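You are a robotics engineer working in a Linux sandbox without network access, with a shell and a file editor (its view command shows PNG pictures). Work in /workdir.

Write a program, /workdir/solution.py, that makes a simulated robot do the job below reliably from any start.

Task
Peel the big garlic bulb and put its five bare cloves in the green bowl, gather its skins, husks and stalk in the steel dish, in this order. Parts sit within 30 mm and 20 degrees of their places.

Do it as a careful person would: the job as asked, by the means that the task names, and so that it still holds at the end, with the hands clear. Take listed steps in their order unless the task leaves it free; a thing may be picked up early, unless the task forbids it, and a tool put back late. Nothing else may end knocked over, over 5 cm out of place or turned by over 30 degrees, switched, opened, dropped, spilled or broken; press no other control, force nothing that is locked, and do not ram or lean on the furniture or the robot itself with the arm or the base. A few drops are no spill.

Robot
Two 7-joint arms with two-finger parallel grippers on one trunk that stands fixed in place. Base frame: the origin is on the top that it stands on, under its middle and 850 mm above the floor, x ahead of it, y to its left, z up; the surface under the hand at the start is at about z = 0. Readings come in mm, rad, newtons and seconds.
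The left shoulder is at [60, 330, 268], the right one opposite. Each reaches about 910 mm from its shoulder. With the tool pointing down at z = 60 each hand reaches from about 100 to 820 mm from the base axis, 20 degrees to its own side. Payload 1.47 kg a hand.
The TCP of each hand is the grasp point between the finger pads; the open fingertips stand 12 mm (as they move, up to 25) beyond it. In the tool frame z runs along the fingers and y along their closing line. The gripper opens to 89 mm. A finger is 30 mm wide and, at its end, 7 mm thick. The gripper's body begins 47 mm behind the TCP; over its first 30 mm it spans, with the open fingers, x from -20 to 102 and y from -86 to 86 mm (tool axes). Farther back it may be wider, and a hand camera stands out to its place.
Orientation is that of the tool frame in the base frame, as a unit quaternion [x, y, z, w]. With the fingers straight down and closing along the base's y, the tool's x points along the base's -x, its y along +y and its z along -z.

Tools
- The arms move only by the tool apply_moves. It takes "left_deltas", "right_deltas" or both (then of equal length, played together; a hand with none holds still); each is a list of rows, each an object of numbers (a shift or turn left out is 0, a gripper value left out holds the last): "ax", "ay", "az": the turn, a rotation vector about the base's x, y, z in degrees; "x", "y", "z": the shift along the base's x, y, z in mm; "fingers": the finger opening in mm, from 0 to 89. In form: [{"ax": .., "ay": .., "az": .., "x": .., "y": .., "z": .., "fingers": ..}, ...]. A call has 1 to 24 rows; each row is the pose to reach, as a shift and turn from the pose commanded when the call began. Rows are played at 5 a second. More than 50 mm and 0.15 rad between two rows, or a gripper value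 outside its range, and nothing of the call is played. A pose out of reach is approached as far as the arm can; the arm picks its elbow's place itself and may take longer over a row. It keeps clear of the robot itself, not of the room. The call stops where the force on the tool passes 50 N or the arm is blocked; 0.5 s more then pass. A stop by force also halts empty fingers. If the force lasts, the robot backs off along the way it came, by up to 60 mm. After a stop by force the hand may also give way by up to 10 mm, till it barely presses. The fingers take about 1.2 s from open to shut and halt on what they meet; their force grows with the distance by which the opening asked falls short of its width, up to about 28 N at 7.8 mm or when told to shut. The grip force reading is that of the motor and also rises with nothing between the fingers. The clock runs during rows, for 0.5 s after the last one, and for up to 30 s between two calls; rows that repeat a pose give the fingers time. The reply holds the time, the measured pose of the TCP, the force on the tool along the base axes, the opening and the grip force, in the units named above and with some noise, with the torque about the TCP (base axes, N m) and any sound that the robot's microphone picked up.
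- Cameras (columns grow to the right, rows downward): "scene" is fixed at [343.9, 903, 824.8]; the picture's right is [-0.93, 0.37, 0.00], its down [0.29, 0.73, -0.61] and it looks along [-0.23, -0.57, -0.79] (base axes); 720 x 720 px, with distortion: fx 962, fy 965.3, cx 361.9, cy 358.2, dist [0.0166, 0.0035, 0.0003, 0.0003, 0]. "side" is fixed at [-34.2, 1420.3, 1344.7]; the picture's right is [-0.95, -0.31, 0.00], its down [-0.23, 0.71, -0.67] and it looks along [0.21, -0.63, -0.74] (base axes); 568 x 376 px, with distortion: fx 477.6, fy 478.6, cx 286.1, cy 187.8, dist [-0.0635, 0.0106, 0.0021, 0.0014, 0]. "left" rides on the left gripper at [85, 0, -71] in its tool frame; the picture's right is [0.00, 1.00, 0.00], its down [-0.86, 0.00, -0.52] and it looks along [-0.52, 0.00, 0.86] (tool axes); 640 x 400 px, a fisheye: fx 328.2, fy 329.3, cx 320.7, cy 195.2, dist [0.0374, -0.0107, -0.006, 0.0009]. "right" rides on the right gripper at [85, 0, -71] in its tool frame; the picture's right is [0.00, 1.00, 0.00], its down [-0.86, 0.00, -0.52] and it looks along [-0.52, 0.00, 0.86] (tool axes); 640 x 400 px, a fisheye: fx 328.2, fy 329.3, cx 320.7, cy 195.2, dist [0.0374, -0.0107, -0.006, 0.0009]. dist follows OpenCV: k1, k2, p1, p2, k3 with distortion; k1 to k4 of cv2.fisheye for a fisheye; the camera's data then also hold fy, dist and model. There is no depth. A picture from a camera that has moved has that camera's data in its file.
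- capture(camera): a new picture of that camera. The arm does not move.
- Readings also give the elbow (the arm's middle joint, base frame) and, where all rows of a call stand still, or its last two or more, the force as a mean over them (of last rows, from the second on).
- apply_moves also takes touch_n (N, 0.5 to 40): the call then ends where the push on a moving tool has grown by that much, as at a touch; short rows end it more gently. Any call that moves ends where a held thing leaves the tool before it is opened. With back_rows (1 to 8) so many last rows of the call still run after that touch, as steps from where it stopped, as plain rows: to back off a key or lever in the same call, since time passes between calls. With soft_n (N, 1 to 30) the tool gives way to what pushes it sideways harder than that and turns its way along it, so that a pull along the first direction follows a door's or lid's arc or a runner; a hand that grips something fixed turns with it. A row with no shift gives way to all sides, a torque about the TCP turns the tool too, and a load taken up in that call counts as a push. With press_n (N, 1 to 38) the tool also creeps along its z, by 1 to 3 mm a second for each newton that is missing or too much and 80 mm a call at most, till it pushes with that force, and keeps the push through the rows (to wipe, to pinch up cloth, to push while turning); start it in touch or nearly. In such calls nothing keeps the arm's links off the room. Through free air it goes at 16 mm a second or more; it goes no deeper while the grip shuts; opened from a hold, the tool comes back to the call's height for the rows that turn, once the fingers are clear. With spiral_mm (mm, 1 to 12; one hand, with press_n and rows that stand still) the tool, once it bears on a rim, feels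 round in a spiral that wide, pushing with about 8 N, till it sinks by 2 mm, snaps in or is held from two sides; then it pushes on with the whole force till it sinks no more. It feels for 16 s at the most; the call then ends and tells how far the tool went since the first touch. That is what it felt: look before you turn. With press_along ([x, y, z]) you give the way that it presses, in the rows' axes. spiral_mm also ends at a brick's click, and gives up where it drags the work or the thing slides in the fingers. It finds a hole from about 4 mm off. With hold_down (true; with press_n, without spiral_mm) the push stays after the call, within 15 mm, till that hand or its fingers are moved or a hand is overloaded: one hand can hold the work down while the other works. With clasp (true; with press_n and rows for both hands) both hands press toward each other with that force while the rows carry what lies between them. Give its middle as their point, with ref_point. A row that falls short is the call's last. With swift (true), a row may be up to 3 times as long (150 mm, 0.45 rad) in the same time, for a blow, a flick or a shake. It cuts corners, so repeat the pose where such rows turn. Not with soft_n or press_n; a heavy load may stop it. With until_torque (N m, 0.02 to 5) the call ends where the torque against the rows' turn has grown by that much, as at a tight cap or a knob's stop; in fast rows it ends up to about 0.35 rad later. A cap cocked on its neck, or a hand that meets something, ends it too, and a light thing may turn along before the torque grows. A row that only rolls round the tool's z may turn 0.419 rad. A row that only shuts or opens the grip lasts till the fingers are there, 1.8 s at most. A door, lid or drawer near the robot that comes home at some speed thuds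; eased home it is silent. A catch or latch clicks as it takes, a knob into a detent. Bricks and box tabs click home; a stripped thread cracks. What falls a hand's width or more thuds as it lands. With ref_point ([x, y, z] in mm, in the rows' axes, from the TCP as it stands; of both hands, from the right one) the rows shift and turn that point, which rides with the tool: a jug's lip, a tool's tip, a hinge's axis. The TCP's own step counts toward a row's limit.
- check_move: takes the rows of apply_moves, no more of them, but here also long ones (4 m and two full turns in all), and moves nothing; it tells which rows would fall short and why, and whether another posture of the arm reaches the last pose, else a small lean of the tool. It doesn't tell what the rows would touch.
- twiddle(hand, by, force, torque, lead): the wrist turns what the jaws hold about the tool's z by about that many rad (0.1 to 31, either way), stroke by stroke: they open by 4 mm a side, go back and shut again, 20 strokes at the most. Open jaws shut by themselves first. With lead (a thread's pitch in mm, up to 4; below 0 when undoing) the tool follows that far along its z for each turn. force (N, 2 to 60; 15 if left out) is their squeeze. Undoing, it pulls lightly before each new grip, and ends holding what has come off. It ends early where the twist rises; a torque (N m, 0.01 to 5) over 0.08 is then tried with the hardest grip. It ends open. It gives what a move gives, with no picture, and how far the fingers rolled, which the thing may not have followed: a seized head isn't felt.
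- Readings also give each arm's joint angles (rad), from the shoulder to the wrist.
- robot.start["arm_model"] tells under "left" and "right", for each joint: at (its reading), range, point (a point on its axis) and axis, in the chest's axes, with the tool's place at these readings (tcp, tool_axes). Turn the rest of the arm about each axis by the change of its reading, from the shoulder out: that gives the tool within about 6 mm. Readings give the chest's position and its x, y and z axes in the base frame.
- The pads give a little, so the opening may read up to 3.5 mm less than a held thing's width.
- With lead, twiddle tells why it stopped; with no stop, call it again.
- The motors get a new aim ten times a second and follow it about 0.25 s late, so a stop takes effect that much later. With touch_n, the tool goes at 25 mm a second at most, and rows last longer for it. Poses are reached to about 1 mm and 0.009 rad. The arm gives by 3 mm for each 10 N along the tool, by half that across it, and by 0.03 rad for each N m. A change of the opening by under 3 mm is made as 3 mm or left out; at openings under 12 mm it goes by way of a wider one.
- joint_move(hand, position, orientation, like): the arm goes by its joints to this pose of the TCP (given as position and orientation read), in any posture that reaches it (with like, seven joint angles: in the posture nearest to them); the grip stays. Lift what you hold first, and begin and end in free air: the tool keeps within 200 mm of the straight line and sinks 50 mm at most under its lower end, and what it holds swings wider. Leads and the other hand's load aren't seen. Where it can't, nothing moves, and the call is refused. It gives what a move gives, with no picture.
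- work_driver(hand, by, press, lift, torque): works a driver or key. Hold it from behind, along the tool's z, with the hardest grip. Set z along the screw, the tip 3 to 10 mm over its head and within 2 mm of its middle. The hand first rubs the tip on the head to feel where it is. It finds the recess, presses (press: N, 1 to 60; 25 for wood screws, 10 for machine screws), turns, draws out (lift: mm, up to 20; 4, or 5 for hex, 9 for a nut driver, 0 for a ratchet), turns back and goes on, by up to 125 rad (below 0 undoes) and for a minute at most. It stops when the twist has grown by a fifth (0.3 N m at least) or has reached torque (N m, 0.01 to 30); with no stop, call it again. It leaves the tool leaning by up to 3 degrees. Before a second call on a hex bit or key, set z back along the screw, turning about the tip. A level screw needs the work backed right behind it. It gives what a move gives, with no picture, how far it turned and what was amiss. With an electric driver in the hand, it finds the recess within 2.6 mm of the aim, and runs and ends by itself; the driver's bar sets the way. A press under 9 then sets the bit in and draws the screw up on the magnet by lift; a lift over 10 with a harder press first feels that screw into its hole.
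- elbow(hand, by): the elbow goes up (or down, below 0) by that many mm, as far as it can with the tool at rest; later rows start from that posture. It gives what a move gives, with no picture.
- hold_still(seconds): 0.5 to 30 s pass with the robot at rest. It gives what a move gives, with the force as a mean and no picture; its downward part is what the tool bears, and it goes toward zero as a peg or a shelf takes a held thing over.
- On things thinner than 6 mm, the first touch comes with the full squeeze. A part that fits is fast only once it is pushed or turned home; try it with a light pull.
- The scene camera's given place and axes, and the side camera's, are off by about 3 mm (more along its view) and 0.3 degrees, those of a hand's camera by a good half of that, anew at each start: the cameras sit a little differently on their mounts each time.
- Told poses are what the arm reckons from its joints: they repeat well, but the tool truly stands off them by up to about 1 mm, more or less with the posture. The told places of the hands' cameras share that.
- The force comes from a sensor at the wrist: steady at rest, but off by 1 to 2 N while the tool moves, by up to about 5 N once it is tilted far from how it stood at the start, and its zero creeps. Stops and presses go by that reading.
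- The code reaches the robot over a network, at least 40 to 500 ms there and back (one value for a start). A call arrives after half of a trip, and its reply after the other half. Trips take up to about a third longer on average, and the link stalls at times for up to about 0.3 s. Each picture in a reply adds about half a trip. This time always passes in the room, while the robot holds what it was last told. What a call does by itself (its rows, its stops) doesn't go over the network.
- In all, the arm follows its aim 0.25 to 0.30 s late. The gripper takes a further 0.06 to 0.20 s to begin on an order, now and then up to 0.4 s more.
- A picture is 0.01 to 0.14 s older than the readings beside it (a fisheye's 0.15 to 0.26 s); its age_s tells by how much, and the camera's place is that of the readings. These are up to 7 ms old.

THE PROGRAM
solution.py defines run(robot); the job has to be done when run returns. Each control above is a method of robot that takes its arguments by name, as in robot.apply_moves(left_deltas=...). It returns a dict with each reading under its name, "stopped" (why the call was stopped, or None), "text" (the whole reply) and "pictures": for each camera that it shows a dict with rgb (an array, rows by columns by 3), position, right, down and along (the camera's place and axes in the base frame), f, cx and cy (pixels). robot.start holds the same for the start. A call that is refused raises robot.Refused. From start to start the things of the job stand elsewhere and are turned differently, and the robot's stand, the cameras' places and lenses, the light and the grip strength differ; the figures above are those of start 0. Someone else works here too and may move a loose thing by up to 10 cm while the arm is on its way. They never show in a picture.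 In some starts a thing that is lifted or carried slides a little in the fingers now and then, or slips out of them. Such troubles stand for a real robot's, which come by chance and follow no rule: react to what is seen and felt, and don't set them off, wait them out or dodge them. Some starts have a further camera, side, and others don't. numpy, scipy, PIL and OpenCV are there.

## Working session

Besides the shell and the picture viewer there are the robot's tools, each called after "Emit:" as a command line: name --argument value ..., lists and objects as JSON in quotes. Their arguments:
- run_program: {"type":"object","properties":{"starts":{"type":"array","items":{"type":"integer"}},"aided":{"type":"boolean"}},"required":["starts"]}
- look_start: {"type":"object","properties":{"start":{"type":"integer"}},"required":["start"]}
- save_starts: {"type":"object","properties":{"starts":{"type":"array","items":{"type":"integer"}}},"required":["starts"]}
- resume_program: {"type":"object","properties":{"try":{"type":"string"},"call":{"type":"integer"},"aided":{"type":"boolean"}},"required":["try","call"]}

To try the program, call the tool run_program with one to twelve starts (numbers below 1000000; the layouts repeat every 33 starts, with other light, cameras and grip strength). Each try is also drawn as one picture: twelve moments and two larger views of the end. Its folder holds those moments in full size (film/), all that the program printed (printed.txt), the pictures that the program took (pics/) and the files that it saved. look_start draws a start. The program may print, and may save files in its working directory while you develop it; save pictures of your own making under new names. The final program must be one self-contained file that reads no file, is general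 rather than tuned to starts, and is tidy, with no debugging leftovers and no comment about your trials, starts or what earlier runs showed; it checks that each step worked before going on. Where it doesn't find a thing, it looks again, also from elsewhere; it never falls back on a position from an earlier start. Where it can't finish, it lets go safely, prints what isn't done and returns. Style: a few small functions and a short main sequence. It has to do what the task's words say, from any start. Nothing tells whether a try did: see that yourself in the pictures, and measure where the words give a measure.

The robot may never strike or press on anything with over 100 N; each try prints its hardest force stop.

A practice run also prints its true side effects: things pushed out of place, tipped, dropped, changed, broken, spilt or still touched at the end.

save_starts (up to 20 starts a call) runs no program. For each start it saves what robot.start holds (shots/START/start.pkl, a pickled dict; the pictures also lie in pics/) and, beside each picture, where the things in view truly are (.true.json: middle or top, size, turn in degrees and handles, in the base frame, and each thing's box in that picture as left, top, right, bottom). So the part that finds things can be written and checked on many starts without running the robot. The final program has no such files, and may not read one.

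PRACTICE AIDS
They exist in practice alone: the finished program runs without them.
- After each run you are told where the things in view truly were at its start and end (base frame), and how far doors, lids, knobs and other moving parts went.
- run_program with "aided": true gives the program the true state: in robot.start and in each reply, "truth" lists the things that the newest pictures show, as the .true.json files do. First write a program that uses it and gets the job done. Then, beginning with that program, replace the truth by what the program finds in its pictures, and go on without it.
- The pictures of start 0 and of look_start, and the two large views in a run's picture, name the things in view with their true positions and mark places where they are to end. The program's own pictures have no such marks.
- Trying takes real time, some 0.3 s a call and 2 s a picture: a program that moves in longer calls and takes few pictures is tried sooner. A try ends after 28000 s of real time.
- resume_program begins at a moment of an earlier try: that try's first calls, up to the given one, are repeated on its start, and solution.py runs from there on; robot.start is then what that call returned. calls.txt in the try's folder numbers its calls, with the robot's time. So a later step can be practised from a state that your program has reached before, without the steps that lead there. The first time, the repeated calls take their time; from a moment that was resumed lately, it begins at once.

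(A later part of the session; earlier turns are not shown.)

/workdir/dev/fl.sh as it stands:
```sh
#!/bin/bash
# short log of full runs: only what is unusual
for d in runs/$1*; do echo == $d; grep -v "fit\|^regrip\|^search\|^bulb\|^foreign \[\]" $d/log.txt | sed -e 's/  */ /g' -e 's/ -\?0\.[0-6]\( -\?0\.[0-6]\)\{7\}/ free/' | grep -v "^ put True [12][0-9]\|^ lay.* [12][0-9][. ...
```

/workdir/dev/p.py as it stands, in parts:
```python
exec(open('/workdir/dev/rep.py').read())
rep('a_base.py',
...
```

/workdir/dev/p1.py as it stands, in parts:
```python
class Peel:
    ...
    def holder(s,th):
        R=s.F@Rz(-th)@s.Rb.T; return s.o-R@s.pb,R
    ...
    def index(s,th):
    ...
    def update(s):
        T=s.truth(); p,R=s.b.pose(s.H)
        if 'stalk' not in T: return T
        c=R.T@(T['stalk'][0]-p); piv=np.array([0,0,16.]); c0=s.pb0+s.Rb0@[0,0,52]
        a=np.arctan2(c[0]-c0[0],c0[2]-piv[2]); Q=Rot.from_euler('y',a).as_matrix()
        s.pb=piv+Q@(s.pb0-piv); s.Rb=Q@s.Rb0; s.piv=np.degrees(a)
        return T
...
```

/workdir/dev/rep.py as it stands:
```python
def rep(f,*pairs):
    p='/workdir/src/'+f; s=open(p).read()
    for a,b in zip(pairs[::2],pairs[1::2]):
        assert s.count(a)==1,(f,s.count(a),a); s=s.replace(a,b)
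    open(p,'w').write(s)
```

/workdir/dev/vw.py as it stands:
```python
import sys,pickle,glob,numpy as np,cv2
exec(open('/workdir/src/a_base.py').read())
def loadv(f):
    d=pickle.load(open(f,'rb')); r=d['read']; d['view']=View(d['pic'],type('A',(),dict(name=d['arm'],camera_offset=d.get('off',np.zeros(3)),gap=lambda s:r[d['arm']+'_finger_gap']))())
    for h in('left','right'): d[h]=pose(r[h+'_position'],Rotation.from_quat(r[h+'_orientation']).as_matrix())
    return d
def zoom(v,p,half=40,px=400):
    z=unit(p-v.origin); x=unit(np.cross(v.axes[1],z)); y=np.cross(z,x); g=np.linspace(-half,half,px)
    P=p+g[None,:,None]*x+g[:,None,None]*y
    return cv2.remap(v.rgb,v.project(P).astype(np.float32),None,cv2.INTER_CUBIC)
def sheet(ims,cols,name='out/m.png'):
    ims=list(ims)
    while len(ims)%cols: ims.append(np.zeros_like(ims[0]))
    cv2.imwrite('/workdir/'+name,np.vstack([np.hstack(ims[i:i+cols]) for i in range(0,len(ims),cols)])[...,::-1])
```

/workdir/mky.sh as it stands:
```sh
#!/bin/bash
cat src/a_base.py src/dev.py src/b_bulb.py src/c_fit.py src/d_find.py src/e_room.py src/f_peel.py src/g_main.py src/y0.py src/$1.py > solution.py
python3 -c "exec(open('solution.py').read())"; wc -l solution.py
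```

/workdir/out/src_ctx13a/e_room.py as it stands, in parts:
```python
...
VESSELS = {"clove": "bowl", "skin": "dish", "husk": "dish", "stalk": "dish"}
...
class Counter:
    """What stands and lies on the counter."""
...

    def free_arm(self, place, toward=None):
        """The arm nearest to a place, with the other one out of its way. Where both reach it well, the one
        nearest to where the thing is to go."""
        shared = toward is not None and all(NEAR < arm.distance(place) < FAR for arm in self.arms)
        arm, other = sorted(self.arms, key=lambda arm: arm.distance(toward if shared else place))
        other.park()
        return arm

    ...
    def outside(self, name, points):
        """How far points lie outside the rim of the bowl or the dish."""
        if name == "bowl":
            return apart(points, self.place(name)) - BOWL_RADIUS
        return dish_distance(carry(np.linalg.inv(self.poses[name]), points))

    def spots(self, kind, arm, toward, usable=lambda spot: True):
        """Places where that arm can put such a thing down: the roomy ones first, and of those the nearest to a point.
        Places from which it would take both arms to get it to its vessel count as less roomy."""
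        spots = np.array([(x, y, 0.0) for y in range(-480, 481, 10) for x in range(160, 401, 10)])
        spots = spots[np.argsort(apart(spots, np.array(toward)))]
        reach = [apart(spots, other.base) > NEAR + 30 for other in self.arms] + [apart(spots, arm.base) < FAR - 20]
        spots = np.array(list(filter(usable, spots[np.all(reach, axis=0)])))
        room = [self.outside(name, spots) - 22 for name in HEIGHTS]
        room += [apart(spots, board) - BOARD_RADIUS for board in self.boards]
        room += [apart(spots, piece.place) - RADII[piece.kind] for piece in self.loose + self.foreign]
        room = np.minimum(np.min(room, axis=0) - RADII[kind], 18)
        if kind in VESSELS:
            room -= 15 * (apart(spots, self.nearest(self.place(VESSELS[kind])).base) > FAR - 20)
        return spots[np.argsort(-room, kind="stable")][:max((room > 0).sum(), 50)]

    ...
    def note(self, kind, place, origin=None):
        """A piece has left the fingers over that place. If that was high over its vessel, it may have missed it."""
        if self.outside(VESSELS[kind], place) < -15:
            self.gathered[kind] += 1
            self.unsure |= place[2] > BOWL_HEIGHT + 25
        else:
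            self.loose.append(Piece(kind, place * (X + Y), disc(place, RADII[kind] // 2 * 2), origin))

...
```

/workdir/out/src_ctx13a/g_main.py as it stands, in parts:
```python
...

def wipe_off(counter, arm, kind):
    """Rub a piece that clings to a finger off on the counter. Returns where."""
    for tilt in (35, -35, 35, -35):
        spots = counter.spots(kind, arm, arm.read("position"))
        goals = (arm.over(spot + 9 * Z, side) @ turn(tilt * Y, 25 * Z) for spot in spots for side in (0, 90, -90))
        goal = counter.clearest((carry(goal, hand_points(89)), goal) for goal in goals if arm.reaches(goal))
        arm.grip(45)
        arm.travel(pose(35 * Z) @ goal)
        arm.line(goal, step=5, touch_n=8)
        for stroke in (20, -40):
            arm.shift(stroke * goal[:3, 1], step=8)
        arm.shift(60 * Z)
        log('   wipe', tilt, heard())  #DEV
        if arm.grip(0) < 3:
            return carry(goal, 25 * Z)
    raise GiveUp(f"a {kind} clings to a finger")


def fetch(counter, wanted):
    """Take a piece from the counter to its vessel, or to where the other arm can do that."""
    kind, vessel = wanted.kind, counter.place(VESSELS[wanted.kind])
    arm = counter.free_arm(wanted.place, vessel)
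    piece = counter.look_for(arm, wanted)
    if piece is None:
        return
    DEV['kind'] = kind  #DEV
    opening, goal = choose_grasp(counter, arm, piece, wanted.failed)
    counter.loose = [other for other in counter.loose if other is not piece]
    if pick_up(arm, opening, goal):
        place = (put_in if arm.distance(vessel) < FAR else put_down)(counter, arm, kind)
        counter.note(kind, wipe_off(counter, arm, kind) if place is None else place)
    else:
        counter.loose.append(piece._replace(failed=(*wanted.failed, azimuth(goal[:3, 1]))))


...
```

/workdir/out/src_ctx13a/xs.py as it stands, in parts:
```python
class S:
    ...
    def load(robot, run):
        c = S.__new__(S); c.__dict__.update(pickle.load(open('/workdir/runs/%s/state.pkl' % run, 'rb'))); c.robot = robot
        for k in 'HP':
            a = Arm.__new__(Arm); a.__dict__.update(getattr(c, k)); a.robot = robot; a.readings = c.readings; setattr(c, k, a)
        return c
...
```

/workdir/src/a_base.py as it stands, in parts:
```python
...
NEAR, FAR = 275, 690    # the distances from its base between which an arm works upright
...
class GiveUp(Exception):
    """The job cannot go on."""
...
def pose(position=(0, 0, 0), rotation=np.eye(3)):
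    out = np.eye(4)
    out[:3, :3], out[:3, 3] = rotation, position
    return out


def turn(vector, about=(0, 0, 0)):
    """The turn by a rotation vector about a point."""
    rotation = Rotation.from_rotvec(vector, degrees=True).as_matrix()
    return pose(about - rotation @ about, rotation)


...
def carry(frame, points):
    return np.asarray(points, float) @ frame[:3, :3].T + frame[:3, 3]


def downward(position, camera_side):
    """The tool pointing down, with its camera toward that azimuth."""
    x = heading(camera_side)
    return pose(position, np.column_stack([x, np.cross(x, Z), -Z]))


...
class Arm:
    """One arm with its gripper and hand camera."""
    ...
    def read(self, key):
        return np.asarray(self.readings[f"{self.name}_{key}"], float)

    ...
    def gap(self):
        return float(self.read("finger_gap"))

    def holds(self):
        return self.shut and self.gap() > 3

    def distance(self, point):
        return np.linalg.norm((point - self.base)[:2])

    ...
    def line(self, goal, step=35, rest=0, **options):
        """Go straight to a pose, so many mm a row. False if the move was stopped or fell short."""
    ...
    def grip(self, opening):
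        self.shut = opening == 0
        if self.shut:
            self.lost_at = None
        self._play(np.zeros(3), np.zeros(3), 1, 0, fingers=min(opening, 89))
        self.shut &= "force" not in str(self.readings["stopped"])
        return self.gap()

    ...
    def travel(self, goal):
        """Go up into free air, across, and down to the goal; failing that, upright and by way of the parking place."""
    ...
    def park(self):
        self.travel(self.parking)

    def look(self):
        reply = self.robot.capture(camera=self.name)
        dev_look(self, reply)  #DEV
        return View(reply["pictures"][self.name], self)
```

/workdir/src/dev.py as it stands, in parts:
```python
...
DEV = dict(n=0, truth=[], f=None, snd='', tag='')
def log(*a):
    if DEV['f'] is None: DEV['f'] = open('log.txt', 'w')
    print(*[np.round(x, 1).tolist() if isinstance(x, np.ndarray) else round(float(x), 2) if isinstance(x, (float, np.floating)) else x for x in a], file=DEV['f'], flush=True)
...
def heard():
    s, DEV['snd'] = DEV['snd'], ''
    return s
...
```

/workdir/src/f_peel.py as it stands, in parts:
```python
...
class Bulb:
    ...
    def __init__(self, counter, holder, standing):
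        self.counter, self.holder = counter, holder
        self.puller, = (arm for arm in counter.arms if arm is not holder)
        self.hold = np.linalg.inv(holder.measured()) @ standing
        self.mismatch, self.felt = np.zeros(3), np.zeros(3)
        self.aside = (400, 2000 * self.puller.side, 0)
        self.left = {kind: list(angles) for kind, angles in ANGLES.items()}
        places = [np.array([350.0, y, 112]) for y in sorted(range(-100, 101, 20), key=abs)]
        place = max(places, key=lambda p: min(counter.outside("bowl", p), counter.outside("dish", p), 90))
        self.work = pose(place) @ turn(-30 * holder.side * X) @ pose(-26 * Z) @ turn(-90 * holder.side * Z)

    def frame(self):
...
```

```bash
cd /workdir; dev/fl.sh 116_start6609 190 | head -70; grep -h "^clove" runs/116*/log.txt | grep -o "off.*J\[[^]]*\]" | tr '\n' ' '
```

```text
== runs/116_start6609
foreign [('skin', [195, 392])]
 STOP left 110.7 stopped in row 3 (left hand): the held thing left the tool; the commanded pose is now the 
skin 0 | g0<pop, pop> v-0.4 False
skin 180 | g0 v0.2 False
inspect skin [(0, 0), (180, 0.81)] [0]
skin 0 | g18.5 v-0.1 0 0 0.8 f-0.2 B<snap> o AGAIN
skin 0 | g18.5<pop> v0.5 -0.1 0 -0.1 0.4 1.6<snap> f-0.2 B o AGAIN
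 STOP left 348.5 stopped in row 1 (left hand): the held thing left the tool; the commanded pose is now the 
husk 306 | g0<pop> v-0 False
clove 234 at [ 400. -170.] gap 12 touch 0.9 off -1 J[0.2 1. 1.8] <pop><snap> 515
clove 306 at [ 370. -220.] gap 14 touch -1.4 off -8 J[0.3 1. 2.9] <pop> 532.2
inspect clove [(18, 0), (90, 0), (162, 0.02), (234, 0.93), (234, 1), (234, 0.95), (234, 0.98), (306, 0.84), (306, 0.25)] [234]
stalk at [400, -360] gap 12.13 way -95.02 touch -1.05
 look 75 clove [380, 100] 
pick clove right open 40 clear 8 z 26.8 gap 23.7
stock [('skin', [350, 30]), ('skin', [353, 26]), ('skin', [400, 480]), ('husk', [370, 410]), ('husk', [400, 340]), ('husk', [349, 18]), ('stalk', [400, -360]), ('skin', [336, -23]), ('husk',
 look 101 clove [382, 106] 
stock [('skin', [350, 30]), ('skin', [353, 26]), ('skin', [400, 480]), ('husk', [370, 410]), ('husk', [400, 340]), ('husk', [349, 18]), ('stalk', [400, -360]), ('skin', [336, -23]), ('husk',
 look 111 clove [382, 107] 
stock [('skin', [350, 30]), ('skin', [353, 26]), ('skin', [400, 480]), ('husk', [370, 410]), ('husk', [400, 340]), ('husk', [349, 18]), ('stalk', [400, -360]), ('skin', [336, -23]), ('husk',
 look 121 clove [382, 107] 
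 look 129 clove [186, 29] 
stock [('skin', [350, 30]), ('skin', [353, 26]), ('skin', [400, 480]), ('husk', [370, 410]), ('husk', [400, 340]), ('husk', [349, 18]), ('stalk', [400, -360]), ('skin', [336, -23]), ('husk',
 look 135 clove [382, 106] 
 look 143 clove [190, 31] 
stock [('skin', [350, 30]), ('skin', [353, 26]), ('skin', [400, 480]), ('husk', [370, 410]), ('husk', [400, 340]), ('husk', [349, 18]), ('stalk', [400, -360]), ('skin', [336, -23]), ('husk',
 look 149 clove [383, 107] 
 look 157 clove [192, 31] 
stock [('skin', [350, 30]), ('skin', [353, 26]), ('skin', [400, 480]), ('husk', [370, 410]), ('husk', [400, 340]), ('husk', [349, 18]), ('stalk', [400, -360]), ('skin', [336, -23]), ('husk',
 look 163 clove [381, 106] 
 look 171 clove [186, 28] 
stock [('skin', [350, 30]), ('skin', [353, 26]), ('skin', [400, 480]), ('husk', [370, 410]), ('husk', [400, 340]), ('husk', [349, 18]), ('stalk', [400, -360]), ('skin', [336, -23]), ('husk',
 look 177 clove [382, 107] 
stock [('skin', [350, 30]), ('skin', [353, 26]), ('skin', [400, 480]), ('husk', [370, 410]), ('husk', [400, 340]), ('husk', [349, 18]), ('stalk', [400, -360]), ('skin', [336, -23]), ('husk',
 look 187 clove [382, 106] 
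stock [('skin', [350, 30]), ('skin', [353, 26]), ('skin', [400, 480]), ('husk', [370, 410]), ('husk', [400, 340]), ('husk', [349, 18]), ('stalk', [400, -360]), ('skin', [336, -23]), ('husk',
 look 197 clove [382, 106] 
stock [('skin', [350, 30]), ('skin', [353, 26]), ('skin', [400, 480]), ('husk', [370, 410]), ('husk', [400, 340]), ('husk', [349, 18]), ('stalk', [400, -360]), ('skin', [336, -23]), ('husk',
 look 207 clove [382, 106] 
 look 215 clove [185, 27] 
stock [('skin', [350, 30]), ('skin', [353, 26]), ('skin', [400, 480]), ('husk', [370, 410]), ('husk', [400, 340]), ('husk', [349, 18]), ('stalk', [400, -360]), ('skin', [336, -23]), ('husk',
 look 221 clove [382, 106] 
 look 229 clove [191, 31] 
stock [('skin', [350, 30]), ('skin', [353, 26]), ('skin', [400, 480]), ('husk', [370, 410]), ('husk', [400, 340]), ('husk', [349, 18]), ('stalk', [400, -360]), ('skin', [336, -23]), ('husk',
 look 235 clove [382, 107] 
stock [('skin', [350, 30]), ('skin', [353, 26]), ('skin', [400, 480]), ('husk', [370, 410]), ('husk', [400, 340]), ('husk', [349, 18]), ('stalk', [400, -360]), ('skin', [336, -23]), ('husk',
 look 245 clove [382, 107] 
 look 253 clove [188, 30] 
stock [('skin', [350, 30]), ('skin', [353, 26]), ('skin', [400, 480]), ('husk', [370, 410]), ('husk', [400, 340]), ('husk', [349, 18]), ('stalk', [400, -360]), ('skin', [336, -23]), ('husk',
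 look 259 clove [382, 106] 
 look 267 clove [188, 29] 
stock [('skin', [350, 30]), ('skin', [353, 26]), ('skin', [400, 480]), ('husk', [370, 410]), ('husk', [400, 340]), ('husk', [349, 18]), ('stalk', [400, -360]), ('skin', [336, -23]), ('husk',
 look 273 clove [382, 107] 
stock [('skin', [350, 30]), ('skin', [353, 26]), ('skin', [400, 480]), ('husk', [370, 410]), ('husk', [400, 340]), ('husk', [349, 18]), ('stalk', [400, -360]), ('skin', [336, -23]), ('husk',
 look 283 clove [383, 107] 
 look 291 clove [191, 31] 
stock [('skin', [350, 30]), ('skin', [353, 26]), ('skin', [400, 480]), ('husk', [370, 410]), ('husk', [400, 340]), ('husk', [349, 18]), ('stalk', [400, -360]), ('skin', [336, -23]), ('husk',
 look 297 clove [383, 107] 
stock [('skin', [350, 30]), ('skin', [353, 26]), ('skin', [400, 480]), ('husk', [370, 410]), ('husk', [400, 340]), ('husk', [349, 18]), ('stalk', [400, -360]), ('skin', [336, -23]), ('husk',
 look 307 clove [382, 107] 
stock [('skin', [350, 30]), ('skin', [353, 26]), ('skin', [400, 480]), ('husk', [370, 410]), ('husk', [400, 340]), ('husk', [349, 18]), ('stalk', [400, -360]), ('skin', [336, -23]), ('husk',
 look 317 clove [382, 107] 
stock [('skin', [350, 30]), ('skin', [353, 26]), ('skin', [400, 480]), ('husk', [370, 410]), ('husk', [400, 340]), ('husk', [349, 18]), ('stalk', [400, -360]), ('skin', [336, -23]), ('husk',
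 look 327 clove [383, 107] 
 look 335 clove [192, 32] 
stock [('skin', [350, 30]), ('skin', [353, 26]), ('skin', [400, 480]), ('husk', [370, 410]), ('husk', [400, 340]), ('husk', [349, 18]), ('stalk', [400, -360]), ('skin', [336, -23]), ('husk',
 look 341 clove [382, 106] 
 look 349 clove [187, 28] 
stock [('skin', [350, 30]), ('skin', [353, 26]), ('skin', [400, 480]), ('husk', [370, 410]), ('husk', [400, 340]), ('husk', [349, 18]), ('stalk', [400, -360]), ('skin', [336, -23]), ('husk',
off -1 J[-0.   0.7 -1.8] off 1 J[ 0.   0.9 -0.7] off 1 J[0.1 0.9 0.6] off -1 J[0.2 1.  1.8] off -8 J[0.3 1.  2.9] off 0 J[0.1 1.1 1.8] off 0 J[ 0.1  0.7 -1.4] off -1 J[ 0.   0.8 -0.2] off -1 J[0.1 0.7 1. ] off -0 J[0.1 0.8 2.3] off 1 J[-0.2  0.9 -2.8] off -1 J[0.1 0.8 2.3] off -1 J[-0.   0.8 -2.3] off -1 J[-0.   0.8 -1.1] off 1 J[0.1 0.8 0.2] off 0 J[0.2 1.  1.4] off -0 J[0.2 0.8 2.6] off -0 J[-0.   0.8 -2.3] off 0 J[-0.   0.8 -1.8] off 2 J[ 0.   1.1 -0.7] off 0 J[0.1 0.9 0.6] off -2 J[0.2 0.9 1.9] off -11 J[0.1 1.2 2.9] off 0 J[ 0.2  0.5 -1.7] off 0 J[ 0.1  0.6 -2.9] off 0 J[0.  0.7 2. ] off -1 J[-0.1  0.8  0.9] off -0 J[ 0.   0.8 -0.5] off 0 J[ 0.   0.7 -1.7] off -0 J[-0.   0.8 -0.5] off -1 J[0.1 0.8 0.8] off -1 J[0.1 0.7 1.9] off 8 J[-0.2  0.9 -2.9] off 0 J[-0.   0.7 -1.8] off -1 J[ 0.1  0.9 -0.6] 
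```

```bash
cd /workdir; cat dev/zs.py; grep -n -A32 "^stalk at" runs/116_start6616/log.txt | grep -v fit | cut -c1-220 | tail -22; echo; tail -42 runs/116_start6616/log.txt | head -28 | cut -c1-200; echo; tail -16 runs/116_start6615/log.txt | cut -c1-200
```

```text
# zs.py run n1,n2,... [half] [cols] : zoom on the stalk's true place (or given x,y,z)
exec(open('/workdir/dev/vw.py').read())
run=glob.glob('/workdir/runs/'+sys.argv[1]+'*')[0]; half=float(sys.argv[3]) if len(sys.argv)>3 else 45; cols=int(sys.argv[4]) if len(sys.argv)>4 else 4
ims=[]
for n in sys.argv[2].split(','):
    d=loadv(run+'/v/%03d.pkl'%int(n))
    if len(sys.argv)>5: p=np.array(eval(sys.argv[5]),float)
    else:
        e=d['extra']; p=carry(d[e['holder']]@e['hold'],35*Z) if isinstance(e,dict) else np.array([t for t in d['truth'] if 'stalk' in t['name']][0]['centre'],float)
    im=zoom(d['view'],p,half,300).copy(); cv2.putText(im,n+' '+d['tag'],(4,16),0,0.5,(255,255,0),1); ims.append(im)
sheet(ims,cols)
63-pick clove left open 39 clear 11 z 25.8 gap 23.6
64-   put True 13.29 [241.2, 411.8, 68.0] 802.6
65-  look 83 clove [385.0, -113.0] clove [0, -2] [308, 22, 15] (clove 3)
66-pick clove left open 39 clear 20 z 26.8 gap 26.0
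67-   put True 13.86 [228.2, 392.4, 67.3] 841.8
68-  look 91 skin [420.0, 104.0] skin [2, -1] [1312, 46, 35] ( skin 3)
69-stock [('skin', [400.0, -480.0]), ('husk', [370.0, -410.0]), ('husk', [400.0, -340.0]), ('stalk', [400.0, 50.0]), ('husk', [359.0, -215.0]), ('husk', [410.0, -269.0]), ('husk', [409.0, -176.0]), ('stalk', [445.0, 50.0
70-  look 93 skin [400.0, -480.0] skin [7, 6] [1568, 44, 36] ( skin 5)
71-pick skin right open 65 clear 14 z 26.8 gap 32.9
72-   put True 15.7 [186.0, -84.8, 69.9] 916.3
73-  look 97 skin [422.0, 103.0] skin [1, 0] [1376, 47, 38] ( skin 3)
74-pick skin right open 69 clear 1 z 26.2 gap 31.3
75-   put True 17.07 [193.5, 4.5, 70.0] 960.9
76-  look 101 husk [400.0, -340.0] husk [11, 2] [1072, 50, 28] ( husk 11)
77-pick husk right open 64 clear 11 z 26.0 gap 28.8
78-   put True 11.26 [225.0, -40.9, 69.9] 1002.7
79-  look 105 husk [359.0, -215.0] husk [1, -2] [1012, 51, 24] ( husk 11)
80-pick husk right open 52 clear 12 z 26.0 gap 30.1
81-   put True 11.26 [155.1, -36.6, 69.8] 1039.2
82-  look 109 husk [410.0, -269.0] husk [1, 0] [1076, 49, 28] ( husk 11)
83-pick husk right open 61 clear 18 z 26.4 gap 29.1
84-   put True 12.82 [154.5, -74.8, 67.9] 1080.5

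  look 83 clove [385.0, -113.0] clove [0, -2] [308, 22, 15] (clove 3)
pick clove left open 39 clear 20 z 26.8 gap 26.0
   put True 13.86 [228.2, 392.4, 67.3] 841.8
  look 91 skin [420.0, 104.0] skin [2, -1] [1312, 46, 35] ( skin 3)
stock [('skin', [400.0, -480.0]), ('husk', [370.0, -410.0]), ('husk', [400.0, -340.0]), ('stalk', [400.0, 50.0]), ('husk', [359.0, -215.0]), ('husk', [410.0, -269.0]), ('husk', [409.0, -176.0]), ('sta
  look 93 skin [400.0, -480.0] skin [7, 6] [1568, 44, 36] ( skin 5)
pick skin right open 65 clear 14 z 26.8 gap 32.9
   put True 15.7 [186.0, -84.8, 69.9] 916.3
  look 97 skin [422.0, 103.0] skin [1, 0] [1376, 47, 38] ( skin 3)
pick skin right open 69 clear 1 z 26.2 gap 31.3
   put True 17.07 [193.5, 4.5, 70.0] 960.9
  look 101 husk [400.0, -340.0] husk [11, 2] [1072, 50, 28] ( husk 11)
pick husk right open 64 clear 11 z 26.0 gap 28.8
   put True 11.26 [225.0, -40.9, 69.9] 1002.7
  look 105 husk [359.0, -215.0] husk [1, -2] [1012, 51, 24] ( husk 11)
pick husk right open 52 clear 12 z 26.0 gap 30.1
   put True 11.26 [155.1, -36.6, 69.8] 1039.2
  look 109 husk [410.0, -269.0] husk [1, 0] [1076, 49, 28] ( husk 11)
pick husk right open 61 clear 18 z 26.4 gap 29.1
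   put True 12.82 [154.5, -74.8, 67.9] 1080.5
  look 113 husk [382.0, -412.0] husk [0, 1] [1040, 50, 28] ( husk 12)
pick husk right open 56 clear 11 z 26.5 gap 30.1
   put True 10.33 [229.0, 8.9, 69.5] 1118.6
  look 117 husk [411.0, -175.0] husk [0, 0] [1064, 49, 28] ( husk 12)
pick husk right open 55 clear 18 z 25.8 gap 30.1
   put True 11.08 [159.6, 14.7, 69.9] 1158.5
  look 123 stalk [400.0, 50.0] 
  look 127 stalk [445.0, 50.0] 

  look 80 skin [151.0, 380.0] 
stock [('skin', [400.0, 480.0]), ('skin', [370.0, 400.0]), ('husk', [400.0, 330.0]), ('husk', [400.0, 240.0]), ('husk', [400.0, 170.0]), ('husk', [400.0, 100.0]), ('husk', [359.0, 45.0]), ('stalk', [3
  look 82 skin [400.0, 480.0] skin [1, 8] [1620, 46, 35] ( skin 4)
pick skin left open 63 clear 10 z 26.3 gap 32.9
   put True 10.92 [225.8, 147.7, 67.3] 940.7
  look 86 skin [365.0, 409.0] skin [0, 1] [1600, 46, 34] ( skin 6)
pick skin left open 64 clear 11 z 26.3 gap 32.9
   put True 16.72 [258.9, 235.9, 67.3] 985.9
  look 90 husk [400.0, 330.0] husk [8, -3] [976, 45, 27] ( husk 10)
pick husk left open 58 clear 18 z 26.8 gap 29.3
   put True 18.34 [263.3, 186.6, 67.8] 1031.4
   wipe 35 
   wipe -35 
   wipe 35 
   wipe -35 
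GIVEUP a husk clings to a finger 1105.1
```

```bash
cd /workdir; python3 dev/zs.py 116_start6609 72,73,74,75,98,99,100,101 70 4 "[384,107,10]"
```

```text
(no output)
```

View /workdir/out/m.png

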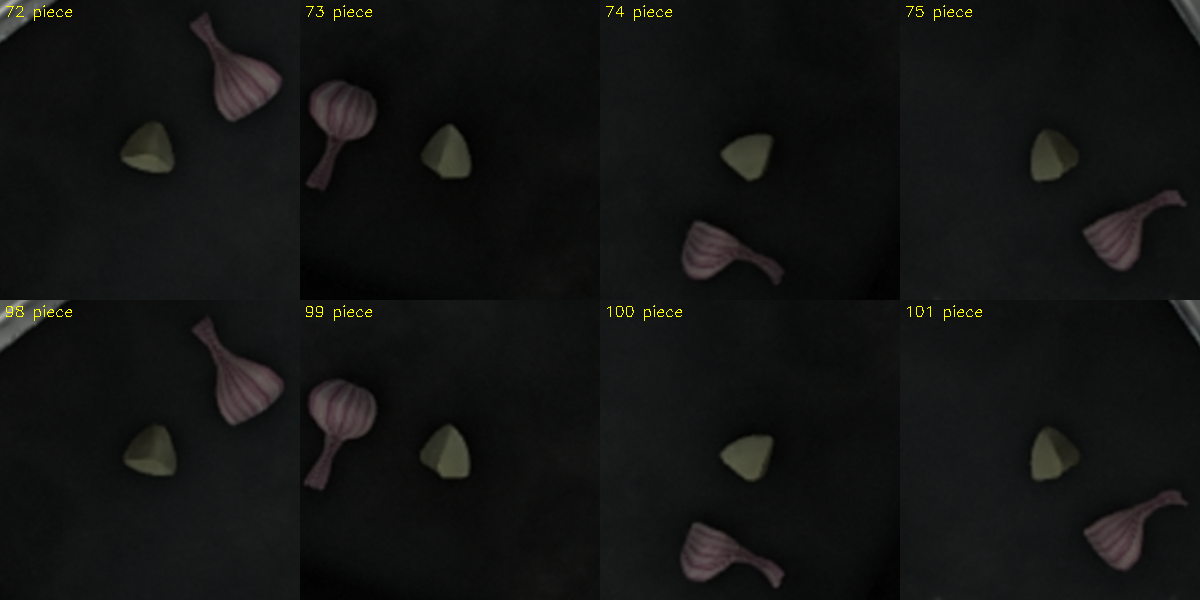

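```bash
cd /workdir; cat dev/vw.py dev/fp.py; ls dev
```

```text
import sys,pickle,glob,numpy as np,cv2
exec(open('/workdir/src/a_base.py').read())
def loadv(f):
    d=pickle.load(open(f,'rb')); r=d['read']; d['view']=View(d['pic'],type('A',(),dict(name=d['arm'],camera_offset=d.get('off',np.zeros(3)),gap=lambda s:r[d['arm']+'_finger_gap']))())
    for h in('left','right'): d[h]=pose(r[h+'_position'],Rotation.from_quat(r[h+'_orientation']).as_matrix())
    return d
def zoom(v,p,half=40,px=400):
    z=unit(p-v.origin); x=unit(np.cross(v.axes[1],z)); y=np.cross(z,x); g=np.linspace(-half,half,px)
    P=p+g[None,:,None]*x+g[:,None,None]*y
    return cv2.remap(v.rgb,v.project(P).astype(np.float32),None,cv2.INTER_CUBIC)
def sheet(ims,cols,name='out/m.png'):
    ims=list(ims)
    while len(ims)%cols: ims.append(np.zeros_like(ims[0]))
    cv2.imwrite('/workdir/'+name,np.vstack([np.hstack(ims[i:i+cols]) for i in range(0,len(ims),cols)])[...,::-1])
# recall and false positives of strays over saved view sets
exec(open('/workdir/dev/vw.py').read())
DEV={}
for n in 'b_bulb c_fit d_find e_room'.split(): exec(open(f'/workdir/src/{n}.py').read())
class A:
    def __init__(s,y): s.base=np.array([60,y,0.])
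    def distance(s,p): return np.linalg.norm((p-s.base)[:2])
def counter(T):
    c=Counter([A(330),A(-330)])
    for n,k in (('bowl','bowl'),('dish','steel dish')):
        t=[t for t in T if t['name']==k][0]; c.poses[n]=pose(np.array(t['centre'])*(X+Y))@turn(t['yaw']*Z)
    return c
def stock_sets(pat):
    for r in sorted(glob.glob('runs/'+pat)):
        cur=[]
        for f in sorted(glob.glob(r+'/v/*.pkl'))[50:]:
            if pickle.load(open(f,'rb'))['tag']=='stock':
                cur.append(f)
                if len(cur)==4: yield cur; cur=[]
def work(fs):
    D=[loadv(f) for f in fs]; V=[d['view'] for d in D]; T=list({(t['name'],tuple(t['centre'])):t for d in D for t in d['truth']}.values())
    try: c=counter(T)
    except IndexError: return None
    P=[t for t in T if t['name'].split()[-1] in COUNTS and min(c.outside(n,np.array(t['centre'],float)) for n in HEIGHTS)>0]
    out={}
    for name,sets in (('all',[V]),('pairs',[V[:2],V[2:],V[1::2]])):
        S=[p for v in sets for p in c.strays(v,WHOLE) if abs(p.place[1])<480 or min(c.outside(n,p.place) for n in HEIGHTS)<80]
        miss=[(t['name'][-5:],[int(x) for x in t['centre'][:2]]) for t in P if not any(apart(p.place,np.array(t['centre']))<28 for p in S)]
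        fp=[(p.kind,p.place[:2].astype(int).tolist()) for p in S if not any(apart(p.place,np.array(t['centre']))<40 for t in P)]
        out[name]=(len(P),miss,fp)
    return fs[0][5:-4],out
if __name__=='__main__':
    from multiprocessing import Pool
    R=[r for r in Pool(2).map(work,list(stock_sets(sys.argv[1]))) if r]
    for name in ('all','pairs'):
        print(name,len(R),'pieces',sum(o[name][0] for f,o in R),'missed',sum(len(o[name][1]) for f,o in R),'false',sum(len(o[name][2]) for f,o in R))
        for f,o in R:
            if o[name][1] or o[name][2]: print('  ',f,'miss',o[name][1],'fp',o[name][2][:4])
bp.py
bp2.py
bp3.py
bp4.py
bp5.py
bp6.py
c1.py
cfg.py
e1.py
e10.py
e11.py
e12.py
e13.py
e14.py
e15.py
e16.py
e17.py
e18.py
e19.py
e2.py
e20.py
e21.py
e22.py
e23.py
e24.py
e25.py
e26.py
e27.py
e28.py
e29.py
e3.py
e4.py
e5.py
e6.py
e7.py
e8.py
e9.py
f1.py
f2.py
fl.sh
fp.py
g1.py
gl.py
h0.py
h1.py
h10.py
h2.py
h3.py
h4.py
h5.py
h6.py
h7.py
h8.py
h9.py
ik.py
ik2.py
ik3.py
kin.py
lib.py
ls_starts.py
mm.py
mont.py
p.py
p1.py
pm.py
rep.py
s1.py
sk.py
st.py
stuck.py
t1.py
t2.py
t3.py
t4.py
t5.py
tab.py
u1.py
u2.py
vw.py
xl.py
xx.py
yl.sh
zo.py
zs.py
```

```bash
cd /workdir; python3 dev/zs.py 116_start6616 90,91,96,97 90 4 "[420,80,10]"; cp out/m.png out/m1.png; ls runs/116_start6615 runs/116_start6615/film; tail -60 runs/116_start6615/calls.txt | cut -c1-150 | head -24
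```

```text
runs/116_start6615:
calls.txt
film
film.png
log.txt
pics
printed.txt
solution.py
v

runs/116_start6615/film:
00_0s.png
01_49s.png
02_85s.png
03_138s.png
04_198s.png
05_278s.png
06_381s.png
07_522s.png
08_681s.png
09_843s.png
10_987s.png
11_1121s.png
581 1004.8 s joint_move
582 1006.6 s apply_moves
583 1009.0 s apply_moves
584 1010.8 s apply_moves
585 1012.3 s apply_moves
586 1013.5 s apply_moves
587 1015.2 s apply_moves
588 1018.0 s joint_move
589 1018.3 s capture
590 1021.7 s joint_move
591 1022.0 s capture
592 1027.7 s joint_move
593 1029.0 s apply_moves
594 1031.4 s apply_moves
595 1032.8 s apply_moves
596 1033.9 s apply_moves
597 1035.4 s apply_moves
598 1036.8 s apply_moves
599 1038.2 s apply_moves
600 1041.8 s joint_move
601 1043.3 s apply_moves
602 1045.7 s apply_moves
603 1047.0 s apply_moves
604 1049.0 s apply_moves
```

View /workdir/out/m1.png

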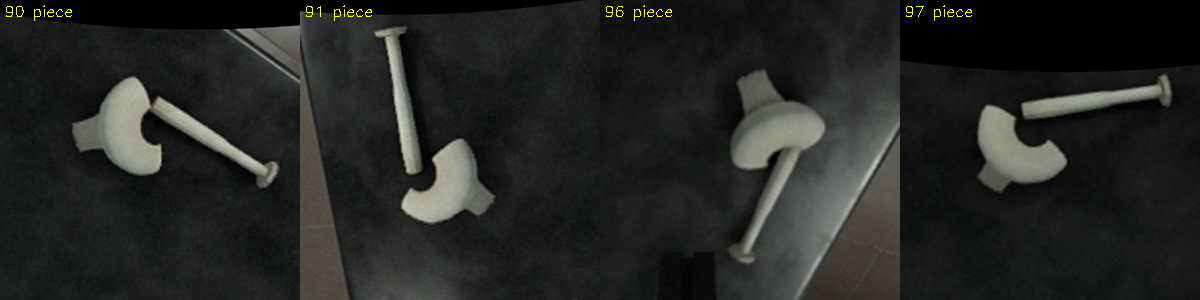

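```bash
cd /workdir; python3 -c "
from PIL import Image
im=Image.open('runs/116_start6615/film.png'); print(im.size)
im=Image.open('runs/116_start6615/film/11_1121s.png'); print(im.size)"; cat > src/y17.py <<'E'
def run(robot):
    readings = dict(pickle.load(open('/workdir/shots/15/start.pkl', 'rb'))); readings.update(robot.start)
    counter = Counter([Arm(robot, n, readings) for n in ("left", "right")]); hand, other = counter.arms
    log(hand.gap(), hand.aim[:3, 3]); hand.look()
    for k in (32, 50, 89, 0):
        log(k, hand.grip(k), hand.read('finger_force')); hand.look(); log([(t['name'], t['centre']) for t in DEV['truth'] if t['centre'][2] > 60])
E
./mky.sh y17
```

```text
(1280, 1000)
(640, 400)
1423 solution.py
```

Emit:
resume_program --try "116_start6615" --call 597 --aided true

```text
start 6615: the program ran to its end; ended at 1044 s after 9 calls; force stops 0; side effects: big husk is still touched; picture: runs/117_start6615/film.png
truly, at the start (base frame, mm): bowl middle [274.0, -206.0, 34.0], turned -96.0 degrees; big garlic clove middle [171.0, 0.0, 26.0], turned -73.0 degrees; steel dish middle [234.0, 200.0, 30.0], turned -108.0 degrees; purple garlic husk middle [180.0, -29.0, 38.0], turned -73.0 degrees; purple garlic husk middle [184.0, -11.0, 38.0], turned -73.0 degrees; purple garlic husk middle [171.0, 1.0, 38.0], turned -73.0 degrees; purple garlic husk middle [151.0, -8.0, 38.0], turned -73.0 degrees; purple garlic husk middle [158.0, -33.0, 38.0], turned -73.0 degrees; big garlic skin middle [173.0, -31.0, 32.0], turned -73.0 degrees; big garlic skin middle [164.0, -1.0, 32.0], turned -73.0 degrees; big garlic stalk middle [169.0, -16.0, 52.0], turned -73.0 degrees; little garlic board middle [169.0, -16.0, 4.0], turned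 -73.0 degrees
truly, at the end (base frame, mm): bowl middle [274.0, -206.0, 34.0], turned -96.0 degrees; big garlic clove middle [284.0, -207.0, 10.0], turned -67.0 degrees; big garlic clove middle [266.0, -181.0, 14.0], turned 139.0 degrees; big garlic clove middle [257.0, -217.0, 15.0], turned -26.0 degrees; big garlic clove middle [285.0, -235.0, 18.0], turned -74.0 degrees; big garlic clove middle [289.0, -178.0, 9.0], turned 175.0 degrees; steel dish middle [234.0, 200.0, 30.0], turned -108.0 degrees; purple garlic husk middle [400.0, 171.0, 11.0], turned -103.0 degrees; purple garlic husk middle [399.0, 240.0, 10.0], turned -107.0 degrees; purple garlic husk middle [268.0, 194.0, 113.0], turned 103.0 degrees; purple garlic husk middle [350.0, 50.0, 13.0], turned 55.0 degrees; purple garlic husk middle [399.0, 102.0, 13.0], turned 104.0 degrees; big garlic skin middle [208.0, 166.0, 19.0], turned 30.0 degrees; big garlic skin middle [247.0, 230.0, 19.0], turned 83.0 degrees; big garlic stalk middle [313.0, -16.0, 7.0], turned -130.0 degrees; little garlic board middle [169.0, -16.0, 4.0], turned -73.0 degrees
```

```bash
cd /workdir; cat runs/117_start6615/log.txt; python3 - <<'E'
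exec(open('/workdir/dev/vw.py').read())
ims=[loadv('runs/117_start6615/v/%03d.pkl'%n)['view'].rgb[130:400,120:520] for n in range(1,6)]
ims.append(loadv('runs/116_start6615/v/091.pkl')['view'].rgb[130:400,120:520])
sheet([np.clip(i*1.6,0,255).astype(np.uint8) for i in ims],3)
E
```

```text
30.0 [262.8, 186.8, 127.6]
32 32.5 0.0
[('purple garlic husk', [270.0, 196.0, 113.0])]
50 50.4 0.0
[('purple garlic husk', [276.0, 203.0, 115.0])]
89 88.7 0.1
[('purple garlic husk', [290.0, 216.0, 124.0])]
0 30.4 28.0
[('purple garlic husk', [268.0, 194.0, 113.0])]
```

View /workdir/out/m.png

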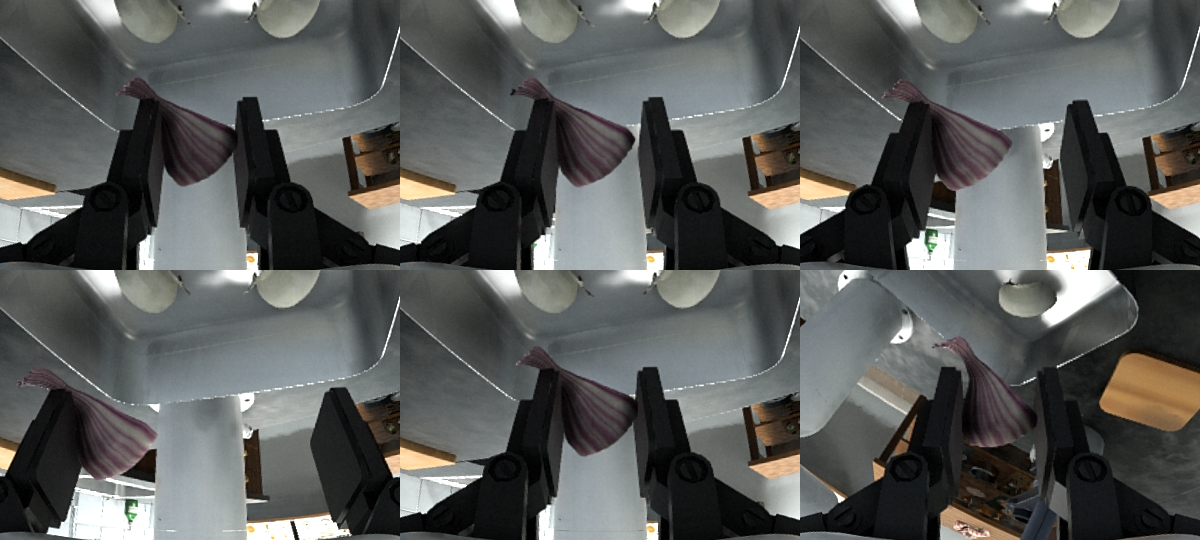

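```bash
cd /workdir; python3 - <<'E'
exec(open('/workdir/dev/rep.py').read())
s=open('/workdir/src/g_main.py').read()
a=s.index('def wipe_off'); b=s.index('def fetch')
s=s[:a]+'''def pluck(counter, arm):
    """Take a piece that clings to a finger with the other hand, which reaches in between the fingers.
    Returns the hand that has it now."""
    other = counter.other(arm)
    offered = pose(counter.meeting_place() + 20 * Z) @ turn(-45 * arm.side * X) @ downward(0 * Z, 90 * arm.side)
    across = pose(carry(offered, 8 * Z)) @ turn(-45 * other.side * X) @ downward(12 * Z, 0)
    arm.grip(max(arm.gap(), 26) + 20)
    arm.travel(offered)
    other.grip(56)
    other.travel(across @ pose(-70 * Z))
    other.line(across, step=8, rest=1, touch_n=4)
    DEV['tag'] = 'pluck'; arm.look(); other.look()  #DEV
    other.grip(0)
    arm.look(); other.look()  #DEV
    arm.grip(89)
    other.line(across @ pose(-70 * Z), step=15)
    empty, full = (other, arm) if arm.grip(0) > 3 else (arm, other)
    log('   pluck', arm.gap(), other.gap(), heard())  #DEV
    empty.park()
    return full


def deliver(counter, arm, kind):
    """Take the held piece to its vessel, or to where the other arm can do that. Returns where it left the fingers."""
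    for _ in range(5):
        place = (put_in if arm.distance(counter.place(VESSELS[kind])) < FAR else put_down)(counter, arm, kind)
        if place is not None:
            return place
        arm = pluck(counter, arm)
    raise GiveUp(f"a {kind} clings to a finger")


'''+s[b:]
open('/workdir/src/g_main.py','w').write(s)
rep('g_main.py','''    """Take a piece from the counter to its vessel, or to where the other arm can do that."""
    kind, vessel = wanted.kind, counter.place(VESSELS[wanted.kind])
    arm = counter.free_arm(wanted.place, vessel)
''','''    """Pick a piece up from the counter and deliver it."""
    kind, arm = wanted.kind, counter.free_arm(wanted.place, counter.place(VESSELS[wanted.kind]))
''','''        place = (put_in if arm.distance(vessel) < FAR else put_down)(counter, arm, kind)
        counter.note(kind, wipe_off(counter, arm, kind) if place is None else place)
''','''        counter.note(kind, deliver(counter, arm, kind))
''')
rep('e_room.py','''    def free_arm(self''','''    def other(self, arm):
        return self.arms[arm is self.arms[0]]

    def free_arm(self''','''    def spots(self, kind''','''    def meeting_place(self):
        """A place in the air where both hands can work, as far from the vessels as need be."""
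        places = [np.array([350.0, y, 112]) for y in sorted(range(-100, 101, 20), key=abs)]
        return max(places, key=lambda place: min(self.outside("bowl", place), self.outside("dish", place), 90))

    def spots(self, kind''')
rep('f_peel.py','''        self.counter, self.holder = counter, holder
        self.puller, = (arm for arm in counter.arms if arm is not holder)
''','''        self.counter, self.holder, self.puller = counter, holder, counter.other(holder)
''','''        places = [np.array([350.0, y, 112]) for y in sorted(range(-100, 101, 20), key=abs)]
        place = max(places, key=lambda p: min(counter.outside("bowl", p), counter.outside("dish", p), 90))
        self.work = pose(place) @ turn(-30 * holder.side * X) @ pose(-26 * Z) @ turn(-90 * holder.side * Z)
''','''        self.work = (pose(counter.meeting_place()) @ turn(-30 * holder.side * X) @ pose(-26 * Z)
                     @ turn(-90 * holder.side * Z))
''')
E
cat > src/y17.py <<'E'
def run(robot):
    readings = dict(pickle.load(open('/workdir/shots/15/start.pkl', 'rb'))); readings.update(robot.start)
    counter = Counter([Arm(robot, n, readings) for n in ("left", "right")]); hand, other = counter.arms
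    counter.poses = dict(bowl=pose([274, -206, 0]), dish=pose([234, 200, 0]) @ turn(-108 * Z), bulb=pose([169, -16, 0]))
    hand.shut = True
    full = pluck(counter, hand); log(full.name, full.holds()); full.look()
    log(deliver(counter, full, 'husk'))
E
./mky.sh y17
```

```text
1442 solution.py
```

Emit:
resume_program --try "116_start6615" --call 597 --aided true

```text
start 6615: the program ran to its end; ended at 1188 s after 90 calls; force stops 0; side effects: none; picture: runs/118_start6615/film.png
truly, at the start (base frame, mm): bowl middle [274.0, -206.0, 34.0], turned -96.0 degrees; big garlic clove middle [171.0, 0.0, 26.0], turned -73.0 degrees; steel dish middle [234.0, 200.0, 30.0], turned -108.0 degrees; purple garlic husk middle [180.0, -29.0, 38.0], turned -73.0 degrees; purple garlic husk middle [184.0, -11.0, 38.0], turned -73.0 degrees; purple garlic husk middle [171.0, 1.0, 38.0], turned -73.0 degrees; purple garlic husk middle [151.0, -8.0, 38.0], turned -73.0 degrees; purple garlic husk middle [158.0, -33.0, 38.0], turned -73.0 degrees; big garlic skin middle [173.0, -31.0, 32.0], turned -73.0 degrees; big garlic skin middle [164.0, -1.0, 32.0], turned -73.0 degrees; big garlic stalk middle [169.0, -16.0, 52.0], turned -73.0 degrees; little garlic board middle [169.0, -16.0, 4.0], turned -73.0 degrees
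truly, at the end (base frame, mm): bowl middle [274.0, -206.0, 34.0], turned -96.0 degrees; big garlic clove middle [284.0, -207.0, 10.0], turned -67.0 degrees; big garlic clove middle [266.0, -181.0, 14.0], turned 139.0 degrees; big garlic clove middle [257.0, -217.0, 15.0], turned -26.0 degrees; big garlic clove middle [285.0, -235.0, 18.0], turned -74.0 degrees; big garlic clove middle [289.0, -178.0, 9.0], turned 175.0 degrees; steel dish middle [234.0, 200.0, 30.0], turned -108.0 degrees; purple garlic husk middle [400.0, 171.0, 11.0], turned -103.0 degrees; purple garlic husk middle [399.0, 240.0, 10.0], turned -107.0 degrees; purple garlic husk middle [268.0, 2.0, 12.0], turned 179.0 degrees; purple garlic husk middle [350.0, 50.0, 13.0], turned 55.0 degrees; purple garlic husk middle [399.0, 102.0, 13.0], turned 104.0 degrees; big garlic skin middle [208.0, 166.0, 19.0], turned 30.0 degrees; big garlic skin middle [247.0, 230.0, 19.0], turned 83.0 degrees; big garlic stalk middle [313.0, -16.0, 7.0], turned -130.0 degrees; little garlic board middle [169.0, -16.0, 4.0], turned -73.0 degrees
```

```bash
cd /workdir; cat runs/118_start6615/log.txt; python3 - <<'E'
exec(open('/workdir/dev/vw.py').read())
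D=[loadv(f) for f in sorted(glob.glob('runs/118_start6615/v/*.pkl'))]
print([(i+1,d['tag'],d['arm']) for i,d in enumerate(D)])
ims=[d['view'].rgb[130:400,150:490] for d in D if d['tag']=='pluck'][:15]
sheet([np.clip(i*1.6,0,255).astype(np.uint8) for i in ims],4)
E
```

```text
  SHORT left 1056.4 6.23 [350.0, 0.0, 132.0] [0.7, -0.1, 0.0, 2.6, 1.5, 0.6, 1.0]
  STOP right 1058.1 stopped in row 5 (right hand): the held thing left the tool; the commanded pose is now the
   pluck 31.5 0.0 
left True
   put True 11.22 [229.2, 147.2, 67.3] 1081.4
  SHORT left 1106.3 6.49 [350.0, 0.0, 132.0] [0.7, -0.1, 0.0, 2.6, 1.5, 0.6, 1.0]
  STOP right 1107.9 stopped in row 5 (right hand): the held thing left the tool; the commanded pose is now the
   pluck 32.5 0.0 
   put True 11.22 [229.3, 147.3, 67.4] 1130.8
  STOP right 1156.4 stopped in row 1 (right hand): the held thing left the tool; the commanded pose is now the
   pluck 29.6 0.0 <thud>
  SHORT right 1163.3 17.23 [350.2, -17.0, 200.0] [0.5, -0.3, 0.1, 2.6, 1.2, 0.7, -0.3]
  SHORT right 1164.3 17.03 [349.7, -20.8, 200.0] [0.5, -0.3, 0.1, 2.6, 1.1, 0.7, -0.2]
   put False 20.0 [229.4, 147.1, 102.4] 1184.3
[349.8, 0.7, 199.3]
[(1, 'pluck', 'left'), (2, 'pluck', 'right'), (3, 'pluck', 'left'), (4, 'pluck', 'right'), (5, 'pluck', 'left'), (6, 'dish', 'left'), (7, 'dish', 'left'), (8, 'pluck', 'left'), (9, 'pluck', 'right'), (10, 'pluck', 'left'), (11, 'pluck', 'right'), (12, 'dish', 'left'), (13, 'dish', 'left'), (14, 'pluck', 'left'), (15, 'pluck', 'right'), (16, 'pluck', 'left'), (17, 'pluck', 'right'), (18, 'dish', 'left'), (19, 'dish', 'left')]
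```

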